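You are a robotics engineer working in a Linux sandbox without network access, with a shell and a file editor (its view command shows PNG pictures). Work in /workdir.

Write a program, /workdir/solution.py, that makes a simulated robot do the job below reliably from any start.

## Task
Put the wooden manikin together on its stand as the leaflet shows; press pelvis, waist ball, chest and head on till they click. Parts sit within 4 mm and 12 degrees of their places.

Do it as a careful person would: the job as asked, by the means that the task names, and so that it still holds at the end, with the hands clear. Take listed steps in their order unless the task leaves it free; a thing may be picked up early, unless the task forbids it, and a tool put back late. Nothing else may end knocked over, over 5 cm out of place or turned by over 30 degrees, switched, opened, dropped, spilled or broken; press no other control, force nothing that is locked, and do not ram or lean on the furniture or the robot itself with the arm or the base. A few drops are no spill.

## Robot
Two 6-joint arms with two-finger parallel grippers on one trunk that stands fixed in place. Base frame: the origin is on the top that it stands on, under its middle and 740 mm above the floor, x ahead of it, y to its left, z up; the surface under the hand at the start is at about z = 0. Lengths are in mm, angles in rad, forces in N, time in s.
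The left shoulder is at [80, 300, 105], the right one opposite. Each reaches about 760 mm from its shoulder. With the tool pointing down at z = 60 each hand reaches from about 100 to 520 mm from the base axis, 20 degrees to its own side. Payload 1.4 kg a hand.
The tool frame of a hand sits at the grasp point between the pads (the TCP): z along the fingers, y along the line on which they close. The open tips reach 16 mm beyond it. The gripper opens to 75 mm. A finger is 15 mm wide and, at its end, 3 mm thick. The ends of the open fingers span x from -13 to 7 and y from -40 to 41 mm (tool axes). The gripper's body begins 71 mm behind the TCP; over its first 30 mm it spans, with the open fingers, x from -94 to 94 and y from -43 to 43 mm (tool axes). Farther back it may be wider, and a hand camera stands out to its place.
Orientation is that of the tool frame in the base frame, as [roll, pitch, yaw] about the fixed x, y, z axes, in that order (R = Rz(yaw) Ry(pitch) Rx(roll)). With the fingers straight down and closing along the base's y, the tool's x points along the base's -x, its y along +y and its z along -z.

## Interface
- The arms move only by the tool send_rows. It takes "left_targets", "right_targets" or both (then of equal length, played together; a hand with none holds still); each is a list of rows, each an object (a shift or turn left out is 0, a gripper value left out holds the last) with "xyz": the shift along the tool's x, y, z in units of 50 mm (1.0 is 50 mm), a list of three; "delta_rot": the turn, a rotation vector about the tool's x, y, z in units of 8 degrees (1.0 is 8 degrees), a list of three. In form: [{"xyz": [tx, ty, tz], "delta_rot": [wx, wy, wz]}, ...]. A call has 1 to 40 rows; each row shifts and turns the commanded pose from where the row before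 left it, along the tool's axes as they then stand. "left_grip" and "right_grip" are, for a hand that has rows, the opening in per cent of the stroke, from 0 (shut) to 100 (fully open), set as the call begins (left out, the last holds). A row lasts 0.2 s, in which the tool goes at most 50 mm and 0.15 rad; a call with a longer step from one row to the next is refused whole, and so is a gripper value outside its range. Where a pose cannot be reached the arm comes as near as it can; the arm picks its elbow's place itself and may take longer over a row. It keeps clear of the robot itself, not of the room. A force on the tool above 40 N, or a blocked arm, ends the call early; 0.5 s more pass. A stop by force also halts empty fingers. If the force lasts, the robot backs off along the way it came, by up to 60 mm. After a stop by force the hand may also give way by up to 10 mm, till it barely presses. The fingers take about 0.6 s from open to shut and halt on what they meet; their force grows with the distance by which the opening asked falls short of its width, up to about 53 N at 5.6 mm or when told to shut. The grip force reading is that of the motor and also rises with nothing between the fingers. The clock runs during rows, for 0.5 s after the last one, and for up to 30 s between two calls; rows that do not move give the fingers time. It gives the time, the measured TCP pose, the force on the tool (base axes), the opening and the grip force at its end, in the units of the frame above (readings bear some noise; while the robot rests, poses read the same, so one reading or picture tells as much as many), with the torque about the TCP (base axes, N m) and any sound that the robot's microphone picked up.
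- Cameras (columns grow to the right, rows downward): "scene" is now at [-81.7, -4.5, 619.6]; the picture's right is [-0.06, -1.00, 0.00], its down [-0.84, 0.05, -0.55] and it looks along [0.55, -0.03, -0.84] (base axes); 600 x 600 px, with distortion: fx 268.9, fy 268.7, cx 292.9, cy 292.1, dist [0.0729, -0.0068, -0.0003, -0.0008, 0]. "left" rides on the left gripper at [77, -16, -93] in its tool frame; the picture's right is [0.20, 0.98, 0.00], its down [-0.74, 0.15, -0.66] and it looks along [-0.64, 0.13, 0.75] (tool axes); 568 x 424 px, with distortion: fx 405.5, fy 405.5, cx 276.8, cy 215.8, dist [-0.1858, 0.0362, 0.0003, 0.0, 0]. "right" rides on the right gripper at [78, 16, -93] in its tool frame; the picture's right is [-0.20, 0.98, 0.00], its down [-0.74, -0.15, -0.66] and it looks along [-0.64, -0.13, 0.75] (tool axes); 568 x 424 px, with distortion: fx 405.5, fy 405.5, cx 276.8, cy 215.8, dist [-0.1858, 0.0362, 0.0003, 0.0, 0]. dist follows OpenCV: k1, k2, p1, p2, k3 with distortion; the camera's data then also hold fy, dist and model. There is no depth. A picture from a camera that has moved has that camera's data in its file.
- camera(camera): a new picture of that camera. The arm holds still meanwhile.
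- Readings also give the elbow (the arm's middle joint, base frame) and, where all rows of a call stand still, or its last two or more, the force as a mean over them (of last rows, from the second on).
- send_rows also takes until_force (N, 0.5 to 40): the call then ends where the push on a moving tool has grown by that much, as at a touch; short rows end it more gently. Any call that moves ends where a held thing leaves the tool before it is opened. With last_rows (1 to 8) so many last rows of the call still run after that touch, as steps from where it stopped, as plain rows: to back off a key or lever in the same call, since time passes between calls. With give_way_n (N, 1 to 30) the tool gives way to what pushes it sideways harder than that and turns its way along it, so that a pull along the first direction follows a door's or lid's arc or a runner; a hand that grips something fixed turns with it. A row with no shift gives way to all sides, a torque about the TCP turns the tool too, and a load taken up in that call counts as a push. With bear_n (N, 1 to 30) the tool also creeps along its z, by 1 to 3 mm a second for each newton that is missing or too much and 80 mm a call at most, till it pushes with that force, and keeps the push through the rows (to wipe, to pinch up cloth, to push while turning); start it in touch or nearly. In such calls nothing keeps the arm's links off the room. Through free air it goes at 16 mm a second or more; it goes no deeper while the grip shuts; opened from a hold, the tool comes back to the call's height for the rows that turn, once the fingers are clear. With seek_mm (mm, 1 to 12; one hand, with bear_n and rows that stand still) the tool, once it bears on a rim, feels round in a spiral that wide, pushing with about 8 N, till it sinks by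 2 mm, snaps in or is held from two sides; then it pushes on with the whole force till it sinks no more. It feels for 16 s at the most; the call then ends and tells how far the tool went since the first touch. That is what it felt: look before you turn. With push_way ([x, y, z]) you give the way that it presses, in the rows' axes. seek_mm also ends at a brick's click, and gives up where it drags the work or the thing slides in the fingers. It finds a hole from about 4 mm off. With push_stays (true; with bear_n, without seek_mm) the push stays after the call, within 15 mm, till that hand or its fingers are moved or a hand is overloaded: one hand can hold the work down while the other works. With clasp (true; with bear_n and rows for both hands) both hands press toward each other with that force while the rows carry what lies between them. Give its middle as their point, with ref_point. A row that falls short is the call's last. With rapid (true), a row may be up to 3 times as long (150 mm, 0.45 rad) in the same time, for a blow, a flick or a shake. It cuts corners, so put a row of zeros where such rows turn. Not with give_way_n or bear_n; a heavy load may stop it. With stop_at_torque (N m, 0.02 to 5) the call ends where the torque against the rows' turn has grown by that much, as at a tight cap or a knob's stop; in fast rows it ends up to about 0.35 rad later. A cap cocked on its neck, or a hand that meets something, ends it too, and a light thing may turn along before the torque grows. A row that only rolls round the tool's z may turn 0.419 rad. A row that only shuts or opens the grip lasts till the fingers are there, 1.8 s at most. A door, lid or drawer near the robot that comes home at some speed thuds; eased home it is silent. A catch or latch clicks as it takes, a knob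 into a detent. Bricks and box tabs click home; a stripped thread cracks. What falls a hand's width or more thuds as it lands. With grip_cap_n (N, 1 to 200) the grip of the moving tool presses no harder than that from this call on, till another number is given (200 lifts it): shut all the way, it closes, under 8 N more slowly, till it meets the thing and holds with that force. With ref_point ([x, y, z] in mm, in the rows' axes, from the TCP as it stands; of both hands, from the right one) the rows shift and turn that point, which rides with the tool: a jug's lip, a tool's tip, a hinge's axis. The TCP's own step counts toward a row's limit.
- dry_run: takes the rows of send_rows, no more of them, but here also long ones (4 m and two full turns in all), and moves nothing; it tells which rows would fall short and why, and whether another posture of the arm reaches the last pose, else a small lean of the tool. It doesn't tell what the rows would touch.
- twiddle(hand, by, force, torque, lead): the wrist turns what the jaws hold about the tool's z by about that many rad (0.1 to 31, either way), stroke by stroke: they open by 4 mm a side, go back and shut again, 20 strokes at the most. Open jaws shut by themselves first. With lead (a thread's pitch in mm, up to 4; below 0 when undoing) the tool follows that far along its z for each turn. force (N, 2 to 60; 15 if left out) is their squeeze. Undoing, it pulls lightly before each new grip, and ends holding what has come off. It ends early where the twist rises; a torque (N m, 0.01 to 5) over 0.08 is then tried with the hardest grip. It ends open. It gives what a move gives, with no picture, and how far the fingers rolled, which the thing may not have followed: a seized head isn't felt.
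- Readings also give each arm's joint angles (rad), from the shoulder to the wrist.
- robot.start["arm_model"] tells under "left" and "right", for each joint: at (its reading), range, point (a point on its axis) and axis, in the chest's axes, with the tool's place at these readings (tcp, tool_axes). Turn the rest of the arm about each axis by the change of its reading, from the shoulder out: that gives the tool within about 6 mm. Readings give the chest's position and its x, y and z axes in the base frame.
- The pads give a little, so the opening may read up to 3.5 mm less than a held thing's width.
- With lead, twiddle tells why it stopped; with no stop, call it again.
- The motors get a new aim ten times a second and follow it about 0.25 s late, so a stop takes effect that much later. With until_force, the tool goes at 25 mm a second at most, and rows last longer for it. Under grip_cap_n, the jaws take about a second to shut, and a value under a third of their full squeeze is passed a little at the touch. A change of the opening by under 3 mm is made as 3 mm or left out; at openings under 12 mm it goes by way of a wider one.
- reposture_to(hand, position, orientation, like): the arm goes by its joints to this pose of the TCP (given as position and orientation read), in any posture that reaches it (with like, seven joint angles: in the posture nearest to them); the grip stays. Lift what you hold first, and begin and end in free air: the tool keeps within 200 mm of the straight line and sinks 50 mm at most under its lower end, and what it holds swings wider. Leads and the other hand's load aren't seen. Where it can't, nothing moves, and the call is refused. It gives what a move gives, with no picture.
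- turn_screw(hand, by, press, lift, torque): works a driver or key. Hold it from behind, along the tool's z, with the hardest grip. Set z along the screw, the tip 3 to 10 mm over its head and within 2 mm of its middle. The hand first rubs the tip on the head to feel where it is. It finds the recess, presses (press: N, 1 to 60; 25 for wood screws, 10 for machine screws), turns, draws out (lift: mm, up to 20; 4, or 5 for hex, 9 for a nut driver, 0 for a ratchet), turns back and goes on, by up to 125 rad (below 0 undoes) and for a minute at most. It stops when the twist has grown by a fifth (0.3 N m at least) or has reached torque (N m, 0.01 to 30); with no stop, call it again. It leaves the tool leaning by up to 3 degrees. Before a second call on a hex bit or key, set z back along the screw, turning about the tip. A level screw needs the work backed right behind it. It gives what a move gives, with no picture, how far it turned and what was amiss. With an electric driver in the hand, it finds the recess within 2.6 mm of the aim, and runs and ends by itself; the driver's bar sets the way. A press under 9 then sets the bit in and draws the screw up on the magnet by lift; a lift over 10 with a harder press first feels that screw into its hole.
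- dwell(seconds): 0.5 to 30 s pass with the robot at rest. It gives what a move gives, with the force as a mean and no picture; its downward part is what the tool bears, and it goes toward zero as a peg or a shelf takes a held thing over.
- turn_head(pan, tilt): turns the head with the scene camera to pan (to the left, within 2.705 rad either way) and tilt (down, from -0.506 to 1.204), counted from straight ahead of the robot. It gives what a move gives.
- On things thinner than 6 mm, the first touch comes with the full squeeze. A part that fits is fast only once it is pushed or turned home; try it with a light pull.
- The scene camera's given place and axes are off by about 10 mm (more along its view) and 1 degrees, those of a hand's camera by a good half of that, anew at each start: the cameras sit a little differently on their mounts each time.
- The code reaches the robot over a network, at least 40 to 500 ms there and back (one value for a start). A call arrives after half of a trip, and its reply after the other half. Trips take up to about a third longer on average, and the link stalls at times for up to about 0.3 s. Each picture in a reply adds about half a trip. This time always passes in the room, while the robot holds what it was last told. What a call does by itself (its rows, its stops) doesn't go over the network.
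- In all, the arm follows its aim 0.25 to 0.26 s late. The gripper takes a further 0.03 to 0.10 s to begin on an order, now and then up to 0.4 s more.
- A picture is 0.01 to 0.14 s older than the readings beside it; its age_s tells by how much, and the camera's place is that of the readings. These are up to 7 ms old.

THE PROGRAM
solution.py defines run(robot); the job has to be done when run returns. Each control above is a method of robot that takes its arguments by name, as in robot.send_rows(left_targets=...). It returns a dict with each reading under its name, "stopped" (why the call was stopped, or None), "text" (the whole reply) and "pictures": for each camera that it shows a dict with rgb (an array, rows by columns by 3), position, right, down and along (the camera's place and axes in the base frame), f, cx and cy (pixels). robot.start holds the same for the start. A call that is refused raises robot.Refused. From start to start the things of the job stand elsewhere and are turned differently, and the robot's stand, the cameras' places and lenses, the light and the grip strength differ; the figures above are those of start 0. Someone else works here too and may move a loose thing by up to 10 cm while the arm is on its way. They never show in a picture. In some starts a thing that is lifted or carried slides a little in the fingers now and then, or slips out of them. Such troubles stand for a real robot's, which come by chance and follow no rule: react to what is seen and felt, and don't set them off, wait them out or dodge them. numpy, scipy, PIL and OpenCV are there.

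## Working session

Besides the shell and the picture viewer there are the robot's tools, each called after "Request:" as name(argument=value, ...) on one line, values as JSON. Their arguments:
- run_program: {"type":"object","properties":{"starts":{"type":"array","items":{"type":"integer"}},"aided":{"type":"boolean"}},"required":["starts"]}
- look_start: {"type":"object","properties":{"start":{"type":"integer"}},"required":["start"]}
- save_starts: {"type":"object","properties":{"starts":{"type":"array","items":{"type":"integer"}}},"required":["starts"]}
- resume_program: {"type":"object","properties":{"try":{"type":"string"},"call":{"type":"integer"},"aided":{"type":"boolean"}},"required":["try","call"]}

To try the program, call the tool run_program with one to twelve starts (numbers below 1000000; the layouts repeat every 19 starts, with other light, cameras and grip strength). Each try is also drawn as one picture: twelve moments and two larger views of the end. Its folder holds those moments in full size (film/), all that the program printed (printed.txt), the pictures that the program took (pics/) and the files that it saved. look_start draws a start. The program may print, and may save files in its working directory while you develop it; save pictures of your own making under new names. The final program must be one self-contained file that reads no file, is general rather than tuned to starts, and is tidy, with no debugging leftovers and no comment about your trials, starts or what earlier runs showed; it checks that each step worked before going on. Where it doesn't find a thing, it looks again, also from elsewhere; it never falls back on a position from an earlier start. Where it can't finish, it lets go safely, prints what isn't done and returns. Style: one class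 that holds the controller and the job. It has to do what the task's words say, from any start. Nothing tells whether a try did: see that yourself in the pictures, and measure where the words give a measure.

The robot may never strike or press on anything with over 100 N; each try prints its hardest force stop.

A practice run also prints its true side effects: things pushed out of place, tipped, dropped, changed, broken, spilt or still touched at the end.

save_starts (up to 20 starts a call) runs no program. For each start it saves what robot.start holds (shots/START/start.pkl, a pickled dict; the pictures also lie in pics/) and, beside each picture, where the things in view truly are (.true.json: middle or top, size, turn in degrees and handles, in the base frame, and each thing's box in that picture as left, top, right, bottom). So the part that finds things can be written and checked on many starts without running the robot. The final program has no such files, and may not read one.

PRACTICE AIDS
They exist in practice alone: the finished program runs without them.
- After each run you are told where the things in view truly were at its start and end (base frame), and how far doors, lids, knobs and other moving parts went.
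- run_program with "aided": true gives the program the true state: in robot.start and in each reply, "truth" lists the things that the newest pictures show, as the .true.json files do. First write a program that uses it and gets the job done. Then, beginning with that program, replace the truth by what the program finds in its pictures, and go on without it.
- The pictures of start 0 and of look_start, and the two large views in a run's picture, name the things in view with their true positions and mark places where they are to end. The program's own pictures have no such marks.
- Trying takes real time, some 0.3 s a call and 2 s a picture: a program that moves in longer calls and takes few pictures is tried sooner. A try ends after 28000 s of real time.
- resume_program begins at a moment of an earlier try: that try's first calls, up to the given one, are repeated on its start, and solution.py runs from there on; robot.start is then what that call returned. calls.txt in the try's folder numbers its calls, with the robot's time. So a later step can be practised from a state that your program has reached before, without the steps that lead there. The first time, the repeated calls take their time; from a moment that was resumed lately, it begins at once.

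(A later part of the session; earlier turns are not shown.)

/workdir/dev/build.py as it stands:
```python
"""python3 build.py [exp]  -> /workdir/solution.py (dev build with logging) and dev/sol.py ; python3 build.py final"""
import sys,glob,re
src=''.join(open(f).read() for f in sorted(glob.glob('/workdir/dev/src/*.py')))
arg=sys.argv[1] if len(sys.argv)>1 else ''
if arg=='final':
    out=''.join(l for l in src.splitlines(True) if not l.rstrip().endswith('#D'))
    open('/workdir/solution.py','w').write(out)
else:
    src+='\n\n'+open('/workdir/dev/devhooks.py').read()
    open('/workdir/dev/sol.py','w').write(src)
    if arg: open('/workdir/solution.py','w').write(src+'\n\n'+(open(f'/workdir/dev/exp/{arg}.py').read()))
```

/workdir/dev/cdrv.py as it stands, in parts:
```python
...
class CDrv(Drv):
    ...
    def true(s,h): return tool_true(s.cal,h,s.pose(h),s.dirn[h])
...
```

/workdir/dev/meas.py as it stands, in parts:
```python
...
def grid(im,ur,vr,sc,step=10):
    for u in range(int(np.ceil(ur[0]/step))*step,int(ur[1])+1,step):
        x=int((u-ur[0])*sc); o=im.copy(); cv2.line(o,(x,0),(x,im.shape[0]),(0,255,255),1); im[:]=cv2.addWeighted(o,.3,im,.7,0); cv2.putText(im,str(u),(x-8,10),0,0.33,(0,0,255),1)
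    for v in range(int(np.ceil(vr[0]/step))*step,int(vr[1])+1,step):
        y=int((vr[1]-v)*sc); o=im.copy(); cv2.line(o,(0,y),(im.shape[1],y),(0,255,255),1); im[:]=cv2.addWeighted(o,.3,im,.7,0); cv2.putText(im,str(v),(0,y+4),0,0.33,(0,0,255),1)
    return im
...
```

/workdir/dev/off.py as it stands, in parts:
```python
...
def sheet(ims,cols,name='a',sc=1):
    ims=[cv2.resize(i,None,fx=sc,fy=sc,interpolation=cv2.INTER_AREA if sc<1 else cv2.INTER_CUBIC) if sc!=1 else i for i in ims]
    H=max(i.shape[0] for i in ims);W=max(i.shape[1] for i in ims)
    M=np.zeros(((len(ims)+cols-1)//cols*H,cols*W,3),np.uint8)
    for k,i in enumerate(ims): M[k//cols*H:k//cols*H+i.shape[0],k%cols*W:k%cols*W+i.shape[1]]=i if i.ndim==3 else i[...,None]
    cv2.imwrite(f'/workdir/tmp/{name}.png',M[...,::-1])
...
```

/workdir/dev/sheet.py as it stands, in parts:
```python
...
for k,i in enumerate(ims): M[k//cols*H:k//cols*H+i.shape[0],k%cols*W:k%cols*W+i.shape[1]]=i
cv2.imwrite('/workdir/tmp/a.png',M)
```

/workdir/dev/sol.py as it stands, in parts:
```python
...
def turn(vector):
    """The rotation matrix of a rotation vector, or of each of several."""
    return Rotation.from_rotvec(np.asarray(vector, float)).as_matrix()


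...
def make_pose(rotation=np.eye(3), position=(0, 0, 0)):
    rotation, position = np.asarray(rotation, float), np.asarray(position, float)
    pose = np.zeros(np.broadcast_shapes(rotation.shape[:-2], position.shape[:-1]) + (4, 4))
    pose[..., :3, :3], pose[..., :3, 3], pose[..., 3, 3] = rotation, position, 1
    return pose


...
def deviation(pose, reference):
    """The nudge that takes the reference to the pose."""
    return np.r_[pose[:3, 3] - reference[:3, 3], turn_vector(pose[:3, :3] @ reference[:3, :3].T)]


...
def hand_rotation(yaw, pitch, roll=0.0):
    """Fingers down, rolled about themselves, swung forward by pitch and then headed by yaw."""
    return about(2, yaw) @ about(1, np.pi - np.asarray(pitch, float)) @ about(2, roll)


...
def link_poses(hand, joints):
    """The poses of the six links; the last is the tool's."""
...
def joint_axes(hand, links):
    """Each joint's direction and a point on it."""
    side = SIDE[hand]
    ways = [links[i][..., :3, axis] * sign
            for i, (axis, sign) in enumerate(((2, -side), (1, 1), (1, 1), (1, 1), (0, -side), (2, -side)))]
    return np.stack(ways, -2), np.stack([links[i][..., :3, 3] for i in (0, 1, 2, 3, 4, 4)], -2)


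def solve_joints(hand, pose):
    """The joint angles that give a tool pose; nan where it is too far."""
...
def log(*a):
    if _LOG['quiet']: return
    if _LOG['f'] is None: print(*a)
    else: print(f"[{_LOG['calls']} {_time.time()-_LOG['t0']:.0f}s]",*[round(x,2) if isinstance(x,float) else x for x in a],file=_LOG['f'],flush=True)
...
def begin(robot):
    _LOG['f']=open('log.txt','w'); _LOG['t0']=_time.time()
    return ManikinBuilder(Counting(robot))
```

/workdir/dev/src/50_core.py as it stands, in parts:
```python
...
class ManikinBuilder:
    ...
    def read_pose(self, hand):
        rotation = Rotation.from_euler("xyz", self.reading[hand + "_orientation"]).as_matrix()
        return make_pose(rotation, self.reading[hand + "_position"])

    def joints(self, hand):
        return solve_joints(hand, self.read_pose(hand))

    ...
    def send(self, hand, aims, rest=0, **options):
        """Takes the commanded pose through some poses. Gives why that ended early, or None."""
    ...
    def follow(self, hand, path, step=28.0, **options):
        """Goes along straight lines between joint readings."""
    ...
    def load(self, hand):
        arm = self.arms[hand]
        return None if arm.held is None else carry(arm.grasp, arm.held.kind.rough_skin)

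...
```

```bash
cd /workdir; ls shots/0 shots/0/pics; python3 - <<'E'
import json,glob
for f in glob.glob('/workdir/shots/0/pics/*scene*.true.json'):
    d=json.load(open(f)); print(d.keys())
    for t in d['things']: print({k:v for k,v in t.items() if k!='box'})
E
```

```text
shots/0:
pics
start.pkl

shots/0/pics:
000_left.json
000_left.png
000_left.true.json
000_right.json
000_right.png
000_right.true.json
000_scene.json
000_scene.png
000_scene.true.json
dict_keys(['time_s', 'things'])
{'name': 'manikin foot', 'centre': [224.0, 218.0, 25.0], 'size': [19.0, 44.0, 31.0], 'yaw': 157.0, 'tilt': 0, 'foot_top_z': [9.0, 40.0]}
{'name': 'manikin shin', 'centre': [381.0, 49.0, 44.0], 'size': [21.0, 21.0, 69.0], 'yaw': -43.0, 'tilt': 0, 'foot_top_z': [9.0, 78.0]}
{'name': 'manikin thigh', 'centre': [231.0, 35.0, 46.0], 'size': [26.0, 26.0, 73.0], 'yaw': -99.0, 'tilt': 0, 'foot_top_z': [9.0, 82.0]}
{'name': 'manikin foot', 'centre': [468.0, 127.0, 25.0], 'size': [19.0, 44.0, 31.0], 'yaw': -140.0, 'tilt': 0, 'foot_top_z': [9.0, 40.0]}
{'name': 'manikin shin', 'centre': [215.0, 95.0, 44.0], 'size': [21.0, 21.0, 69.0], 'yaw': -165.0, 'tilt': 0, 'foot_top_z': [9.0, 78.0]}
{'name': 'manikin thigh', 'centre': [221.0, -139.0, 46.0], 'size': [26.0, 26.0, 73.0], 'yaw': 63.0, 'tilt': 0, 'foot_top_z': [9.0, 82.0]}
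{'name': 'manikin arm', 'centre': [425.0, 211.0, 88.0], 'size': [47.0, 19.0, 130.0], 'yaw': 90.0, 'tilt': 3, 'foot_top_z': [22.0, 154.0]}
{'name': 'manikin arm', 'centre': [425.0, -281.0, 88.0], 'size': [47.0, 19.0, 130.0], 'yaw': -90.0, 'tilt': 3, 'foot_top_z': [22.0, 154.0]}
{'name': 'manikin pelvis', 'centre': [148.0, -69.0, 21.0], 'size': [62.0, 38.0, 41.0], 'yaw': -13.0, 'tilt': 0, 'foot_top_z': [0.0, 41.0]}
{'name': 'manikin waist ball', 'centre': [307.0, -177.0, 26.0], 'size': [30.0, 30.0, 33.0], 'yaw': -152.0, 'tilt': 0, 'foot_top_z': [9.0, 42.0]}
{'name': 'manikin chest', 'centre': [440.0, -23.0, 27.0], 'size': [62.0, 38.0, 63.0], 'yaw': 173.0, 'tilt': 85, 'foot_top_z': [3.0, 52.0]}
{'name': 'manikin head', 'centre': [196.0, -292.0, 17.0], 'size': [32.0, 32.0, 48.0], 'yaw': -118.0, 'tilt': 97, 'foot_top_z': [-9.0, 42.0]}
{'name': 'folded orange t-shirt', 'centre': [335.0, 432.0, 31.0], 'size': [215.0, 244.0, 21.0], 'yaw': -89.0, 'tilt': 0, 'foot_top_z': [21.0, 41.0]}
{'name': 'folded orange t-shirt', 'centre': [343.0, 437.0, 10.0], 'size': [215.0, 244.0, 21.0], 'yaw': -91.0, 'tilt': 0, 'foot_top_z': [-2.0, 22.0]}
{'name': 'blue towel', 'centre': [329.0, -541.0, 27.0], 'corners': [[244.0, -633.0, 50.0], [411.0, -596.0, 11.0], [429.0, -474.0, 9.0], [271.0, -449.0, 7.0]], 'top_z': 74.0, 'own_corners': [[376.0, -579.0, 7.0], [429.0, -474.0, 9.0], [271.0, -449.0, 7.0], [244.0, -633.0, 50.0]], 'lies_open': 0.24}
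{'name': 'white tray', 'centre': [370.0, -540.0, 13.0], 'size': [220.0, 290.0, 25.0], 'yaw': -90.0, 'tilt': 0, 'foot_top_z': [0.0, 25.0]}
```

View /workdir/start0/pics/000_scene.png

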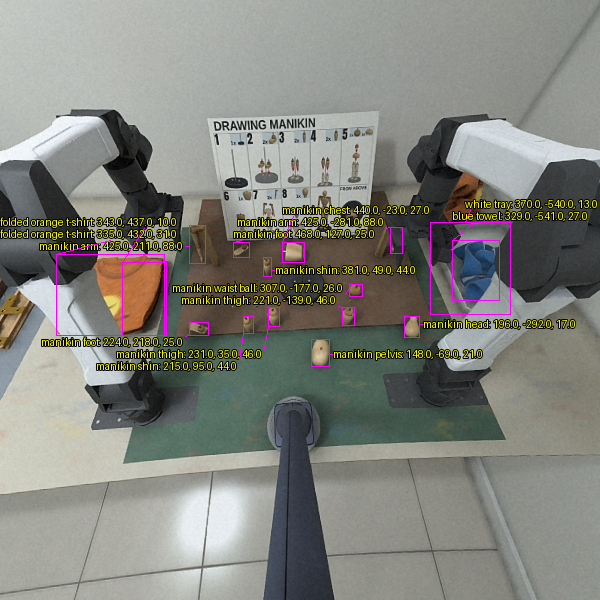

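```bash
cd /workdir/dev; grep mv ../runs/010_start3/log.txt | sed -n '3,10p' | cut -c1-220; cat > exp/joints.py <<'E'
def run(robot):
    b=begin(robot); h='left'; rng=np.random.default_rng(1); D=[]
    def rec(tag):
        r=b.reading; D.append(dict(tag=tag,cmd=solve_joints(h,b.arms[h].aim),q=b.joints(h),qr=np.array(r[h+'_joint angles'])[[0,1,3,4,5,6]],F=r[h+'_force'],M=r[h+'_moment'],t=r['t'],stop=r['stopped']))
    def to(qs,rest=3,**k): return b.send(h,[link_poses(h,q)[-1] for q in qs],rest,**k)
    q=b.joints(h); q[1]-=0.35; b.follow(h,[q],rest=2,left_grip=0); rec('up')
    q0=solve_joints(h,make_pose(hand_rotation(-1.0,1.05),(300,90,260))); b.follow(h,[q0],rest=3); rec('at')
    for k in range(30):
        q=q0+rng.normal(0,1,6)*np.array([1,1,1,2,2,3])*0.006; to([q]); rec('rand')
    for s in (1,-1):
        for k in range(10):
            q=q+s*np.array([1,-1,1,2,2,3])*0.001; to([q],1); rec('ramp')
    for k in range(6):
        q=q0+rng.normal(0,1,6)*np.array([1,1,1,2,2,3])*0.006
        A=np.array([1,-1,1,2,2,3])*0.008
        to([q+A*a for a in (1,1,-.8,-.8,.65,.65,-.5,-.5,.35,.35,-.2,-.2,.1,.1,0)],2); rec('dither')
    T=np.array([t['centre'][:2] for t in robot.start['truth'] if 'centre' in t] if isinstance(robot.start['truth'],list) else [t['centre'][:2] for t in robot.start['truth']['things']])
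    G=np.mgrid[200:340:10,140:280:10].reshape(2,-1).T; p=G[cdist(G,T).min(1).argmax()]
    log('spot',p,cdist([p],T).min())
    P=lambda z,d=(0,0),r=(0,0,0): make_pose(turn(r)@hand_rotation(-0.3,0.2),(p[0]+d[0],p[1]+d[1],z))
    b.follow(h,[solve_joints(h,P(190))]); b.follow(h,[solve_joints(h,P(60))],rest=2)
    for z in np.arange(50,-20,-5.):
        s=b.send(h,[P(z)],3); rec('down')
        if s or b.read_pose(h)[2,3]-z>22: break
    for k in range(24):
        if s: break
        tgt=P(z,rng.uniform(-7,7,2),rng.uniform(-.05,.05,3)); s=b.send(h,[tgt],4); rec('press')
    b.follow(h,[solve_joints(h,P(120))])
    _pk.dump(D,open('D.pkl','wb'))
E
python3 build.py joints; python3 - <<'E'
import pickle; d=pickle.load(open('/workdir/shots/0/start.pkl','rb')); print(list(d))
E
```

```text
[3 3s]   mv r 3  at [ 283.3 -297.   197.1] lag [-1.1 -1.3 -0.4] [-0.2  0.2 -0. ] F [-1.1, 0.1, -4.3] gap 75.0 0.1  
[4 5s]   mv r 7  at [ 304.1 -412.1  241.3] lag [-0.6  1.2 -1.5] [-0.1  0.3  0.4] F [3.9, 0.1, 5.4] gap 75.0 0.1  
[5 8s]   mv l 20  at [256.4 343.7 249.5] lag [ 1.  -0.3 -1.9] [-0.4  0.1  0. ] F [0.5, 0.9, -1.4] gap 75.0 0.1  
[7 11s]   mv l 18  at [416.3  76.5 234.8] lag [ 0.1  3.1 -1.5] [-0.3  0.6  0.3] F [-1.5, 2.8, -2.3] gap 75.0 0.1  
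[9 13s]   mv l 10  at [331.2   8.5 233.4] lag [0.6 1.4 1.4] [ 0.3 -0.3  0.2] F [-0.3, 2.2, -1.2] gap 75.0 0.1  
[11 17s]   mv l 23  at [451.4   8.2 236.8] lag [1.  1.8 2.1] [ 0.3 -0.5 -0.1] F [-4.2, 3.0, -4.3] gap 75.0 0.1  
[13 20s]   mv l 14  at [210.9 -41.6 282.3] lag [ 1.1 -0.4 -3.1] [ 0.5 -0.   0.1] F [1.6, -1.3, 1.9] gap 75.0 0.0  
[15 22s]   mv l 8  at [194.2  -5.6 277.8] lag [ 1.2 -1.1 -0.4] [ 0.2 -0.4 -0. ] F [0.7, -0.2, 1.5] gap 75.0 0.0  
['stopped', 'text', 't', 'left_position', 'left_orientation', 'left_force', 'left_moment', 'left_finger_gap', 'left_grip_force', 'left_joint angles', 'left_elbow', 'right_position', 'right_orientation', 'right_force', 'right_moment', 'right_finger_gap', 'right_grip_force', 'right_joint angles', 'right_elbow', 'chest position', 'chest axes', 'head pan, tilt', 'pictures', 'arm_model']
```

Request:
run_program(starts=[0,3], aided=true)

```text
start 0: the program ran to its end; ended at 151 s after 96 calls; force stops 0; side effects: none; picture: runs/011_start0/film.png
truly, at the start (base frame, mm): manikin foot middle [224.0, 218.0, 25.0], turned 157.0 degrees; manikin shin middle [381.0, 49.0, 44.0], turned -43.0 degrees; manikin thigh middle [231.0, 35.0, 46.0], turned -99.0 degrees; manikin foot middle [468.0, 127.0, 25.0], turned -140.0 degrees; manikin shin middle [215.0, 95.0, 44.0], turned -165.0 degrees; manikin thigh middle [221.0, -139.0, 46.0], turned 63.0 degrees; manikin arm middle [425.0, 211.0, 88.0], turned 90.0 degrees; manikin arm middle [425.0, -281.0, 88.0], turned -90.0 degrees; manikin pelvis middle [148.0, -69.0, 21.0], turned -13.0 degrees; manikin waist ball middle [307.0, -177.0, 26.0], turned -152.0 degrees; manikin chest middle [440.0, -23.0, 27.0], turned 173.0 degrees; manikin head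 middle [196.0, -292.0, 17.0], turned -118.0 degrees; folded orange t-shirt middle [335.0, 432.0, 31.0], turned -89.0 degrees; folded orange t-shirt middle [343.0, 437.0, 10.0], turned -91.0 degrees; blue towel middle [329.0, -541.0, 27.0], its own corners [[376.0, -579.0, 7.0], [429.0, -474.0, 9.0], [271.0, -449.0, 7.0], [244.0, -633.0, 50.0]], 24% lying open; white tray middle [370.0, -540.0, 13.0], turned -90.0 degrees
truly, at the end (base frame, mm): manikin foot middle [225.0, 218.0, 25.0], turned 157.0 degrees; manikin shin middle [381.0, 49.0, 44.0], turned -43.0 degrees; manikin thigh middle [231.0, 35.0, 46.0], turned -99.0 degrees; manikin foot middle [468.0, 127.0, 25.0], turned -140.0 degrees; manikin shin middle [215.0, 95.0, 44.0], turned -165.0 degrees; manikin thigh middle [221.0, -139.0, 46.0], turned 63.0 degrees; manikin arm middle [425.0, 211.0, 88.0], turned 90.0 degrees; manikin arm middle [425.0, -281.0, 88.0], turned -90.0 degrees; manikin pelvis middle [148.0, -69.0, 21.0], turned -13.0 degrees; manikin waist ball middle [307.0, -177.0, 26.0], turned -152.0 degrees; manikin chest middle [440.0, -23.0, 27.0], turned 173.0 degrees; manikin head middle [196.0, -292.0, 17.0], turned -118.0 degrees; manikin stand middle [335.0, -40.0, 94.0], turned -90.0 degrees; manikin kit board middle [460.0, -40.0, 72.0], turned -90.0 degrees; blue towel middle [329.0, -541.0, 27.0], its own corners [[376.0, -579.0, 7.0], [429.0, -474.0, 9.0], [271.0, -449.0, 7.0], [244.0, -633.0, 50.0]], 24% lying open; white tray middle [370.0, -540.0, 13.0], turned -90.0 degrees

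start 3: the program ran to its end; ended at 165 s after 96 calls; force stops 0; side effects: none; picture: runs/011_start3/film.png
truly, at the start (base frame, mm): manikin foot middle [435.0, 82.0, 25.0], turned 119.0 degrees; manikin shin middle [404.0, -182.0, 44.0], turned -10.0 degrees; manikin thigh middle [173.0, 143.0, 13.0], turned 88.0 degrees; manikin foot middle [457.0, -68.0, 25.0], turned -67.0 degrees; manikin shin middle [130.0, -49.0, 35.0], turned -122.0 degrees; manikin thigh middle [346.0, 99.0, 46.0], turned -153.0 degrees; manikin arm middle [425.0, 211.0, 88.0], turned 90.0 degrees; manikin arm middle [425.0, -281.0, 88.0], turned -90.0 degrees; manikin pelvis middle [214.0, -40.0, 30.0], turned -89.0 degrees; manikin waist ball middle [168.0, -121.0, 12.0], turned -134.0 degrees; manikin chest middle [429.0, -3.0, 27.0], turned 88.0 degrees; manikin head middle [299.0, -258.0, 22.0], turned 174.0 degrees; folded orange t-shirt middle [335.0, 432.0, 31.0], turned -89.0 degrees; folded orange t-shirt middle [343.0, 437.0, 10.0], turned -91.0 degrees; blue towel middle [329.0, -541.0, 27.0], its own corners [[376.0, -579.0, 7.0], [429.0, -474.0, 9.0], [271.0, -449.0, 7.0], [244.0, -633.0, 50.0]], 24% lying open; manikin stand middle [335.0, -40.0, 94.0], turned -90.0 degrees
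truly, at the end (base frame, mm): manikin foot middle [436.0, 82.0, 25.0], turned 119.0 degrees; manikin shin middle [404.0, -182.0, 44.0], turned -10.0 degrees; manikin thigh middle [173.0, 150.0, 13.0], turned 88.0 degrees; manikin foot middle [457.0, -68.0, 25.0], turned -67.0 degrees; manikin shin middle [130.0, -49.0, 35.0], turned -122.0 degrees; manikin thigh middle [346.0, 99.0, 46.0], turned -153.0 degrees; manikin arm middle [425.0, 211.0, 88.0], turned 90.0 degrees; manikin arm middle [425.0, -281.0, 88.0], turned -90.0 degrees; manikin pelvis middle [214.0, -40.0, 30.0], turned -89.0 degrees; manikin waist ball middle [168.0, -121.0, 12.0], turned -134.0 degrees; manikin chest middle [429.0, -3.0, 27.0], turned 88.0 degrees; manikin head middle [299.0, -258.0, 22.0], turned 174.0 degrees; folded orange t-shirt middle [335.0, 432.0, 31.0], turned -89.0 degrees; folded orange t-shirt middle [343.0, 437.0, 10.0], turned -91.0 degrees; blue towel middle [329.0, -541.0, 27.0], its own corners [[376.0, -579.0, 7.0], [429.0, -474.0, 9.0], [271.0, -449.0, 7.0], [244.0, -633.0, 50.0]], 24% lying open; manikin stand middle [335.0, -40.0, 94.0], turned -90.0 degrees
```

```bash
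cd /workdir/dev; cat > t11.py <<'E'
from off import *
import matplotlib; matplotlib.use('Agg'); import matplotlib.pyplot as plt
fig,ax=plt.subplots(4,6,figsize=(18,11))
for r,n in enumerate((0,3)):
    D=pickle.load(open(f'/workdir/runs/011_start{n}/D.pkl','rb'))
    tag=np.array([d['tag'] for d in D]); cmd=np.array([d['cmd'] for d in D]); q=np.array([d['q'] for d in D]); qr=np.array([d['qr'] for d in D])
    lag=cmd-q; dq=np.diff(q,axis=0,prepend=q[:1])
    L=link_poses('left',q); W,Pt=joint_axes('left',L); F=np.array([d['F'] for d in D]); M=np.array([d['M'] for d in D])
    tau=(np.cross(L[-1][:,None,:3,3]-Pt,F[:,None])*W).sum(-1)/1000+(M[:,None]*W).sum(-1)
    for j in range(6):
        for t,c in(('rand','b'),('ramp','g'),('dither','r')):
            m=tag==t; ax[r,j].plot(dq[m,j]*1e3,lag[m,j]*1e3,c+'.')
        ax[r,j].grid()
        for t,c in(('rand','b'),('down','g'),('press','r')):
            m=tag==t; ax[2+r,j].plot(lag[m,j]*1e3,tau[m,j],c+'.')
    m=(tag=='press')|(tag=='down'); print('K',[round(np.polyfit(lag[m,j],tau[m,j],1)[0],1) for j in range(6)], 'q-qr',(q-qr).mean(0)*1e3,(q-qr).std(0)*1e3)
plt.tight_layout(); plt.savefig('/workdir/tmp/a.png',dpi=70)
E
rm -f ../tmp/a.png; python3 t11.py; grep mv ../runs/011_start0/log.txt | sed -n '58,76p' | cut -c1-200; tail -1 ../runs/011_start0/log.txt | cut -c1-50;  tail -1 ../runs/011_start3/log.txt | cut -c1-50
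```

```text
[58 53s]   mv l 17  at [298.9  90.4 257.7] lag [-1.   0.  -0.4] [0.  0.3 0.1] F [0.0, 0.6, -1.2] gap 0.0 39.1  
[59 54s]   mv l 10  at [318.4 148.6 189.2] lag [-0.2 -1.3  2.1] [-0.3 -0.  -0.1] F [-4.8, 1.3, -2.8] gap 0.0 38.7  
[60 56s]   mv l 7  at [315.5 149.5  54.2] lag [-2.2 -1.8 -2.9] [-0.2  0.5  0. ] F [1.5, -1.3, 0.0] gap 0.0 38.7  
[61 56s]   mv l 4  at [315.6 149.5  47.3] lag [-2.  -1.7  0.2] [-0.4  0.1  0. ] F [-0.2, 0.1, -0.3] gap 0.0 39.1  
[62 57s]   mv l 4  at [315.5 149.5  43.2] lag [-2.1 -1.9  1.1] [-0.4  0.1  0. ] F [0.3, -0.8, 0.4] gap 0.0 39.0  
[63 58s]   mv l 4  at [315.7 149.6  39.8] lag [-1.8 -1.6  2.7] [-0.4 -0.1  0. ] F [-0.4, -0.2, 0.2] gap 0.0 38.6  
[64 59s]   mv l 4  at [315.4 150.   35.1] lag [-1.8 -0.9  2.9] [-0.4 -0.1  0.1] F [-0.8, -0.8, 0.7] gap 0.0 38.9  
[65 60s]   mv l 4  at [315.5 149.9  29.1] lag [-1.7 -1.   1.9] [-0.4 -0.1  0.1] F [0.3, 0.0, 0.9] gap 0.0 38.8  
[66 61s]   mv l 4  at [315.4 149.9  24.1] lag [-1.8 -1.1  1.9] [-0.4 -0.1  0.1] F [-0.6, -0.5, 0.9] gap 0.0 38.6  
[67 63s]   mv l 4  at [316.5 150.1  21.6] lag [-0.6 -0.7  4.4] [-0.4 -0.1  0.1] F [0.2, -0.8, 3.8] gap 0.0 38.8  
[68 66s]   mv l 4  at [316.5 150.1  21.5] lag [-0.7 -0.9  9.3] [-0.4 -0.1  0.1] F [0.5, -0.1, 7.2] gap 0.0 38.5  
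[69 70s]   mv l 4  at [316.4 150.   21.4] lag [-0.8 -1.1 14.2] [-0.4 -0.1  0. ] F [-0.3, -0.8, 10.8] gap 0.0 38.4  
[70 74s]   mv l 4  at [316.5 149.8  21. ] lag [-0.8 -1.5 18.8] [-0.4 -0.1  0. ] F [2.1, -1.0, 14.0] gap 0.0 38.2  
[71 78s]   mv l 4  at [316.6 149.9  20.7] lag [-0.7 -1.3 23.6] [-0.5 -0.3  0.1] F [1.0, -0.2, 18.5] gap 0.0 38.3  
[72 81s]   mv l 5  at [315.9 150.8  20.7] lag [ 3.6 -6.6 23.6] [-1.3 -1.6  0.1] F [-2.0, -0.4, 16.3] gap 0.0 38.6  
[73 85s]   mv l 5  at [315.9 150.1  20.5] lag [-4.7  1.3 23.4] [-0.7  0.4 -0.1] F [-3.7, 3.7, 17.1] gap 0.0 39.1  
[74 88s]   mv l 5  at [316.7 149.7  21. ] lag [ 3.6 -2.2 23.8] [-0.7 -2.  -0.8] F [-2.5, 0.8, 16.0] gap 0.0 38.6  
[75 91s]   mv l 5  at [318.5 150.6  21.4] lag [-3.5 -3.7 24.2] [-1.4 -0.2  0.5] F [-4.0, 2.2, 14.4] gap 0.0 38.7  
[76 94s]   mv l 5  at [315.8 149.4  20.9] lag [ 4.   0.3 23.8] [-0.3 -1.2 -0.2] F [-1.0, 0.8, 16.1] gap 0.0 38.6  
[96 160s]   mv l 5  at [316.2 152.9 115.8] lag [-2
[96 156s]   mv l 5  at [266.4 270.8 116.8] lag [-1
Traceback (most recent call last):
  File "/workdir/dev/t11.py", line 2, in <module>
    import matplotlib; matplotlib.use('Agg'); import matplotlib.pyplot as plt
    ^^^^^^^^^^^^^^^^^
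ModuleNotFoundError: No module named 'matplotlib'
```

View /workdir/tmp/a.png

```text
The path /workdir/tmp/a.png does not exist. Please provide a valid path.
```

```bash
cd /workdir/dev; stat -c '%w %y %n' ../runs/011_start*/log.txt ../runs/010_start*/log.txt; cat >> off.py <<'E'

def plot(series,size=(260,300),title=''):
    """series: list of (x,y,colour)"""
    im=np.full(size+(3,),255,np.uint8); X=np.concatenate([np.ravel(s[0]) for s in series]); Y=np.concatenate([np.ravel(s[1]) for s in series])
    lo=np.array([X.min(),Y.min()]); hi=np.array([X.max(),Y.max()]); sp=hi-lo+1e-9
    f=lambda x,y:(int(15+(x-lo[0])/sp[0]*(size[1]-30)),int(size[0]-20-(y-lo[1])/sp[1]*(size[0]-40)))
    cv2.line(im,f(lo[0],0),f(hi[0],0),(190,)*3); cv2.line(im,f(0,lo[1]),f(0,hi[1]),(190,)*3)
    for x,y,c in series:
        for a,b in zip(np.ravel(x),np.ravel(y)): cv2.circle(im,f(a,b),2,{'r':(255,0,0),'g':(0,160,0),'b':(0,0,255),'k':(0,0,0)}[c],-1)
    cv2.putText(im,f'{title} y {lo[1]:.1f}..{hi[1]:.1f}',(2,12),0,.42,(0,0,0)); cv2.putText(im,f'x {lo[0]:.1f}..{hi[0]:.1f}',(2,size[0]-4),0,.42,(0,0,0)); im[:,-1]=0; im[-1]=0
    return im
E
cat > t11.py <<'E'
from off import *
A=[];B=[]
for r,n in enumerate((0,3)):
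    D=pickle.load(open(f'/workdir/runs/011_start{n}/D.pkl','rb'))
    tag=np.array([d['tag'] for d in D]); cmd=np.array([d['cmd'] for d in D]); q=np.array([d['q'] for d in D]); qr=np.array([d['qr'] for d in D])
    lag=cmd-q; dq=np.diff(q,axis=0,prepend=q[:1])
    L=link_poses('left',q); W,Pt=joint_axes('left',L); F=np.array([d['F'] for d in D]); M=np.array([d['M'] for d in D])
    tau=(np.cross(L[-1][:,None,:3,3]-Pt,F[:,None])*W).sum(-1)/1000+(M[:,None]*W).sum(-1)
    for j in range(6):
        A.append(plot([(dq[tag==t,j]*1e3,lag[tag==t,j]*1e3,c) for t,c in(('rand','b'),('ramp','g'),('dither','r'))],title=f'lag j{j+1}',size=(220,250)))
        B.append(plot([(lag[tag==t,j]*1e3,tau[tag==t,j],c) for t,c in(('rand','b'),('down','g'),('press','r'))],title=f'tau j{j+1}',size=(220,250)))
    m=(tag=='press')|(tag=='down'); print('K',[round(np.polyfit(lag[m,j],tau[m,j],1)[0],1) for j in range(6)], 'q-qr',(q-qr).mean(0)*1e3,(q-qr).std(0)*1e3)
sheet(A+B,6)
E
python3 t11.py
```

```text
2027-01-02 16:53:49.346408589 +0000 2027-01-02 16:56:29.150415330 +0000 ../runs/011_start0/log.txt
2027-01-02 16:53:49.358408590 +0000 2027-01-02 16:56:24.898415150 +0000 ../runs/011_start3/log.txt
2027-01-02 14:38:59.122067357 +0000 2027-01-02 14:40:16.642818723 +0000 ../runs/010_start10/log.txt
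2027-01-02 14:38:59.894067390 +0000 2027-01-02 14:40:18.134070690 +0000 ../runs/010_start15/log.txt
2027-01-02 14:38:59.970067393 +0000 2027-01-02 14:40:16.034070601 +0000 ../runs/010_start16/log.txt
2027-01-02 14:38:59.726067383 +0000 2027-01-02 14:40:22.606070878 +0000 ../runs/010_start3/log.txt
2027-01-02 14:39:09.046067776 +0000 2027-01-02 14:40:26.582071046 +0000 ../runs/010_start7/log.txt
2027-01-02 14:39:09.234067784 +0000 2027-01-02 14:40:26.458071041 +0000 ../runs/010_start8/log.txt
K [np.float64(-32.7), np.float64(-78.8), np.float64(-64.7), np.float64(-9.2), np.float64(-8.4), np.float64(-7.1)] q-qr [ 0.04  0.15  0.16 -0.31 -0.15  0.01] [0.87 1.05 0.95 1.02 1.18 0.88]
K [np.float64(-23.6), np.float64(-70.7), np.float64(-73.6), np.float64(-9.2), np.float64(-9.4), np.float64(-9.1)] q-qr [-0.02  0.43 -0.23 -0.02  0.01  0.06] [0.92 0.89 0.96 1.03 1.26 0.81]
```

View /workdir/tmp/a.png

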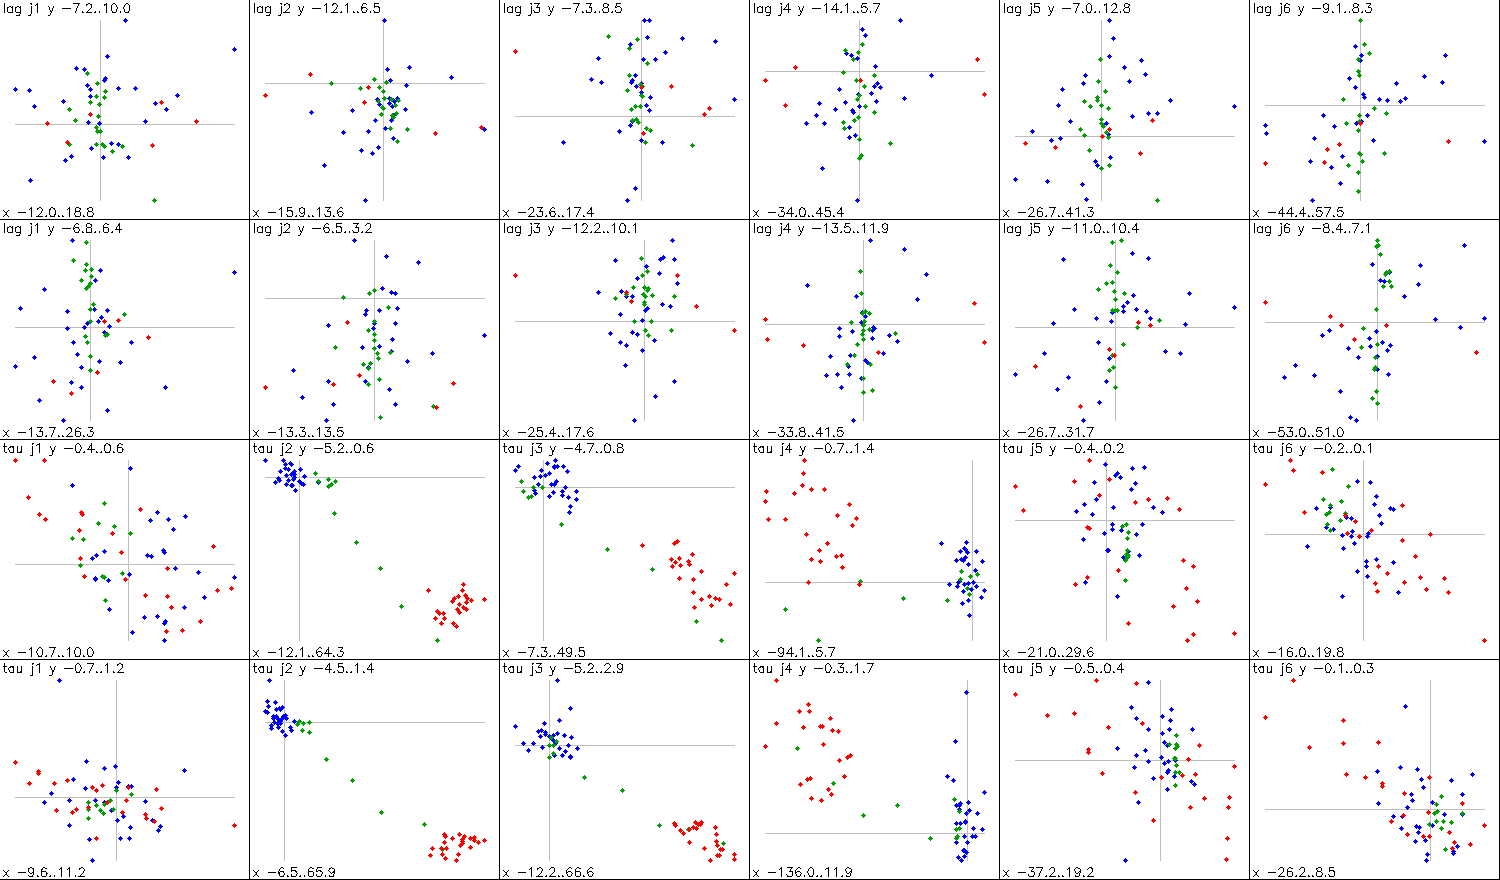

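```bash
cd /workdir/dev; cat > t11.py <<'E'
from off import *
for r,n in enumerate((0,3)):
    D=pickle.load(open(f'/workdir/runs/011_start{n}/D.pkl','rb'))
    tag=np.array([d['tag'] for d in D]); cmd=np.array([d['cmd'] for d in D]); q=np.array([d['q'] for d in D])
    C=link_poses('left',cmd)[-1];Q=link_poses('left',q)[-1]; lag=np.array([deviation(c,m) for c,m in zip(C,Q)])*[1,1,1,1e3,1e3,1e3]
    F=np.array([np.r_[d['F'],d['M']] for d in D]); m=(tag=='press')|(tag=='down')&(F[:,2]>5)
    if r==0:
        for i in np.r_[2:14,32:58]: print(tag[i],'dcmd',((cmd[i]-cmd[i-1])*1e3).round(0).astype(int),'lag',((cmd[i]-q[i])*1e3).round(0).astype(int),'cart',lag[i].round(1))
    X=np.c_[lag[m],np.ones(m.sum())]; K=np.linalg.lstsq(X,F[m],rcond=None)[0]; print(K.T[:3].round(2),(X@K-F[m]).std(0))
    for t in('rand','dither'): print(t,lag[tag==t].mean(0),lag[tag==t].std(0))
E
python3 t11.py
```

```text
rand dcmd [  2   5   2 -16  11   8] lag [10  7 -2 -6 13  1] cart [ 1.2 -2.1 -0.4  4.7 -4.3  1.2]
rand dcmd [ -5  -1   0  19 -11   2] lag [ 4  2  0 -3  0  1] cart [-0.2 -1.4  0.2 -1.1 -0.9 -3.7]
rand dcmd [ -1  -4  -5   4   0 -15] lag [ 5 -4 -1  1  6 -2] cart [-0.9 -0.2  1.2  1.8 -6.2 -1.4]
rand dcmd [  0  -1   3 -10  15  23] lag [ 4 -5  3 -2  8  1] cart [-0.5  0.2  0.4  1.5 -5.2  3. ]
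rand dcmd [-12 -10  -1  -2 -13 -14] lag [ -3 -12   3  -4  -3  -5] cart [ -0.9   1.3   3.   -5.6 -13.5  -2.2]
rand dcmd [29  5 -1 30  5  8] lag [ 7 -7  2  0  7  6] cart [-1.9 -0.5  1.  -2.2 -2.   1.4]
rand dcmd [-16  -3   3 -23 -22 -24] lag [  3  -7   5 -11   0  -1] cart [ -0.5  -0.9   1.8  -6.3 -11.2  -4.2]
rand dcmd [ 3  4 -2  0 15  3] lag [ 3 -2  2 -7  6 -1] cart [ 0.6 -0.5  1.  -0.8 -8.9  1.1]
rand dcmd [  4  11   3 -11   8   0] lag [ 7 -5  6 -6 11  2] cart [-0.4 -0.2 -0.5  1.9 -5.2  3.4]
rand dcmd [  2 -12   4  10 -24   3] lag [ 3 -9  9 -2  0  5] cart [-2.4 -0.  -0.7 -3.2  2.2 -1.3]
rand dcmd [ -5   8 -11 -13  17  -3] lag [  0  -2   5 -14   3   1] cart [ 1.5 -0.6  0.8 -5.  -9.1  2.5]
rand dcmd [ 1  3 -4 16 12  3] lag [ 3  0  3 -2  8  4] cart [ 0.3 -0.  -1.1  1.8  1.7  5.9]
ramp dcmd [ 1 -1  1  2  2  3] lag [-2  0 -1 -4  3  4] cart [ 1.2  0.4  0.8 -2.8 -1.4  7. ]
ramp dcmd [ 1 -1  1  2  2  3] lag [-3  0 -1 -1  3  6] cart [ 1.   0.7  0.4 -2.4  1.9  8.2]
ramp dcmd [ 1 -1  1  2  2  3] lag [-2 -2  1 -4  6  5] cart [ 1.3  0.9  0.7 -2.4 -2.5  9.8]
ramp dcmd [ 1 -1  1  2  2  3] lag [-1 -2  2 -3  8  8] cart [ 0.8  1.   0.2 -1.9  0.8 11.9]
ramp dcmd [ 1 -1  1  2  2  3] lag [-7 -3  3  1 -7 -1] cart [-0.1  1.5 -0.2 -2.4  2.1  0.9]
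ramp dcmd [ 1 -1  1  2  2  3] lag [-2 -6  6 -8  0  3] cart [ 0.2  0.5  0.7 -5.7 -4.5  3.6]
ramp dcmd [ 1 -1  1  2  2  3] lag [ 0  0 -3  0  0 -5] cart [ 0.4  0.1  1.1  0.8 -5.5 -2.1]
ramp dcmd [ 1 -1  1  2  2  3] lag [ 2  0 -2  2  1 -1] cart [-0.5 -0.2  0.7  0.7 -1.5 -1.7]
ramp dcmd [ 1 -1  1  2  2  3] lag [ 3 -2  0  3  4  3] cart [-0.7  0.2 -0.1  1.2  1.8  2.5]
ramp dcmd [ 1 -1  1  2  2  3] lag [ 4 -2  1  0  5  0] cart [-0.5 -0.2  0.1  1.6 -2.8  0.1]
ramp dcmd [-1  1 -1 -2 -2 -3] lag [ 5 -1 -1  2  4 -2] cart [-0.8 -0.4  0.1  3.3 -2.4 -2.7]
ramp dcmd [-1  1 -1 -2 -2 -3] lag [ 3 -2  0 -2  2 -5] cart [-0.3 -0.4  0.9  1.2 -6.9 -3.9]
ramp dcmd [-1  1 -1 -2 -2 -3] lag [ 3 -2  1 -3  3  1] cart [-0.1 -0.3  0.9 -1.3 -4.6  0.4]
ramp dcmd [-1  1 -1 -2 -2 -3] lag [ 2 -3  2 -5  1 -2] cart [-0.  -0.3  0.8 -1.6 -6.4 -1.5]
ramp dcmd [-1  1 -1 -2 -2 -3] lag [-2 -3  4 -5 -3 -5] cart [ 0.3  0.3  0.5 -1.5 -7.3 -3.3]
ramp dcmd [-1  1 -1 -2 -2 -3] lag [ 0 -4  3 -7 -2 -2] cart [ 0.2 -0.4  1.2 -4.1 -7.8 -2.5]
ramp dcmd [-1  1 -1 -2 -2 -3] lag [-1 -3  2 -9 -4 -5] cart [  0.7  -0.6   1.7  -4.6 -11.1  -4.7]
ramp dcmd [-1  1 -1 -2 -2 -3] lag [-2 -5  7 -6  1 -6] cart [ 0.5  0.9 -0.5  1.4 -8.2 -0.6]
ramp dcmd [-1  1 -1 -2 -2 -3] lag [ 1 -5  7 -9  4 -8] cart [  0.6   0.2   0.1   2.1 -13.1  -2.3]
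ramp dcmd [-1  1 -1 -2 -2 -3] lag [ 1 -1  5 -6  0 -6] cart [ 0.5 -0.2 -0.8  2.2 -5.6 -3.2]
dither dcmd [ 13  -4  -2  49   3 -44] lag [ 0 -2  3 -3  1 -6] cart [ 0.1  0.2 -0.1  1.9 -5.8 -2.6]
dither dcmd [ -8   0  -4 -32 -16  43] lag [ 0  0 -1 -1 -1 -3] cart [ 0.1 -0.2  0.9 -0.4 -4.6 -2.8]
dither dcmd [ 10 -17  10 -21  19 -19] lag [ 2 -1  3  0  2 -5] cart [-0.4  0.1 -0.9  4.4 -2.9 -3.2]
dither dcmd [ -2  10  11  44 -26   4] lag [ 1 -5  1  1 -1 -2] cart [-1.1  0.2  0.8 -1.  -3.1 -2.5]
dither dcmd [ -7   6 -19  -2   1 -12] lag [-2 -5  6 -1  0 -4] cart [-0.4  1.1 -0.6  1.4 -3.2 -0.2]
dither dcmd [  7  -4   6 -29  10 -16] lag [-2  1  0 -4 -2 -4] cart [ 1.  -0.   0.4 -0.3 -4.8 -1.7]
[[-0.61  0.27  0.11 -0.1  -0.13 -0.05  2.97]
 [ 0.23 -0.46 -0.09  0.08  0.05  0.   -1.94]
 [-0.49 -0.02 -0.66 -0.02 -0.13  0.05  2.14]] [0.86 0.69 0.93 0.05 0.05 0.02]
rand [-0.25 -0.03  0.34 -0.43 -4.05 -0.1 ] [0.9  0.75 1.47 3.61 4.42 2.86]
dither [-0.12  0.23  0.09  1.01 -4.08 -2.17] [0.63 0.4  0.68 1.83 1.07 1.  ]
[[-0.57 -0.02  0.18 -0.01 -0.1   0.01  1.66]
 [-0.04 -0.45  0.    0.05 -0.01  0.01  0.9 ]
 [ 0.06 -0.02 -1.   -0.   -0.04 -0.01  0.7 ]] [1.01 0.59 0.97 0.04 0.03 0.03]
rand [-0.    0.25  0.42 -0.99 -2.8  -0.13] [0.87 0.59 1.59 3.   4.57 3.59]
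dither [-0.53  0.48  0.31 -2.61 -1.52 -0.9 ] [0.31 0.32 0.58 1.22 1.15 1.61]
```

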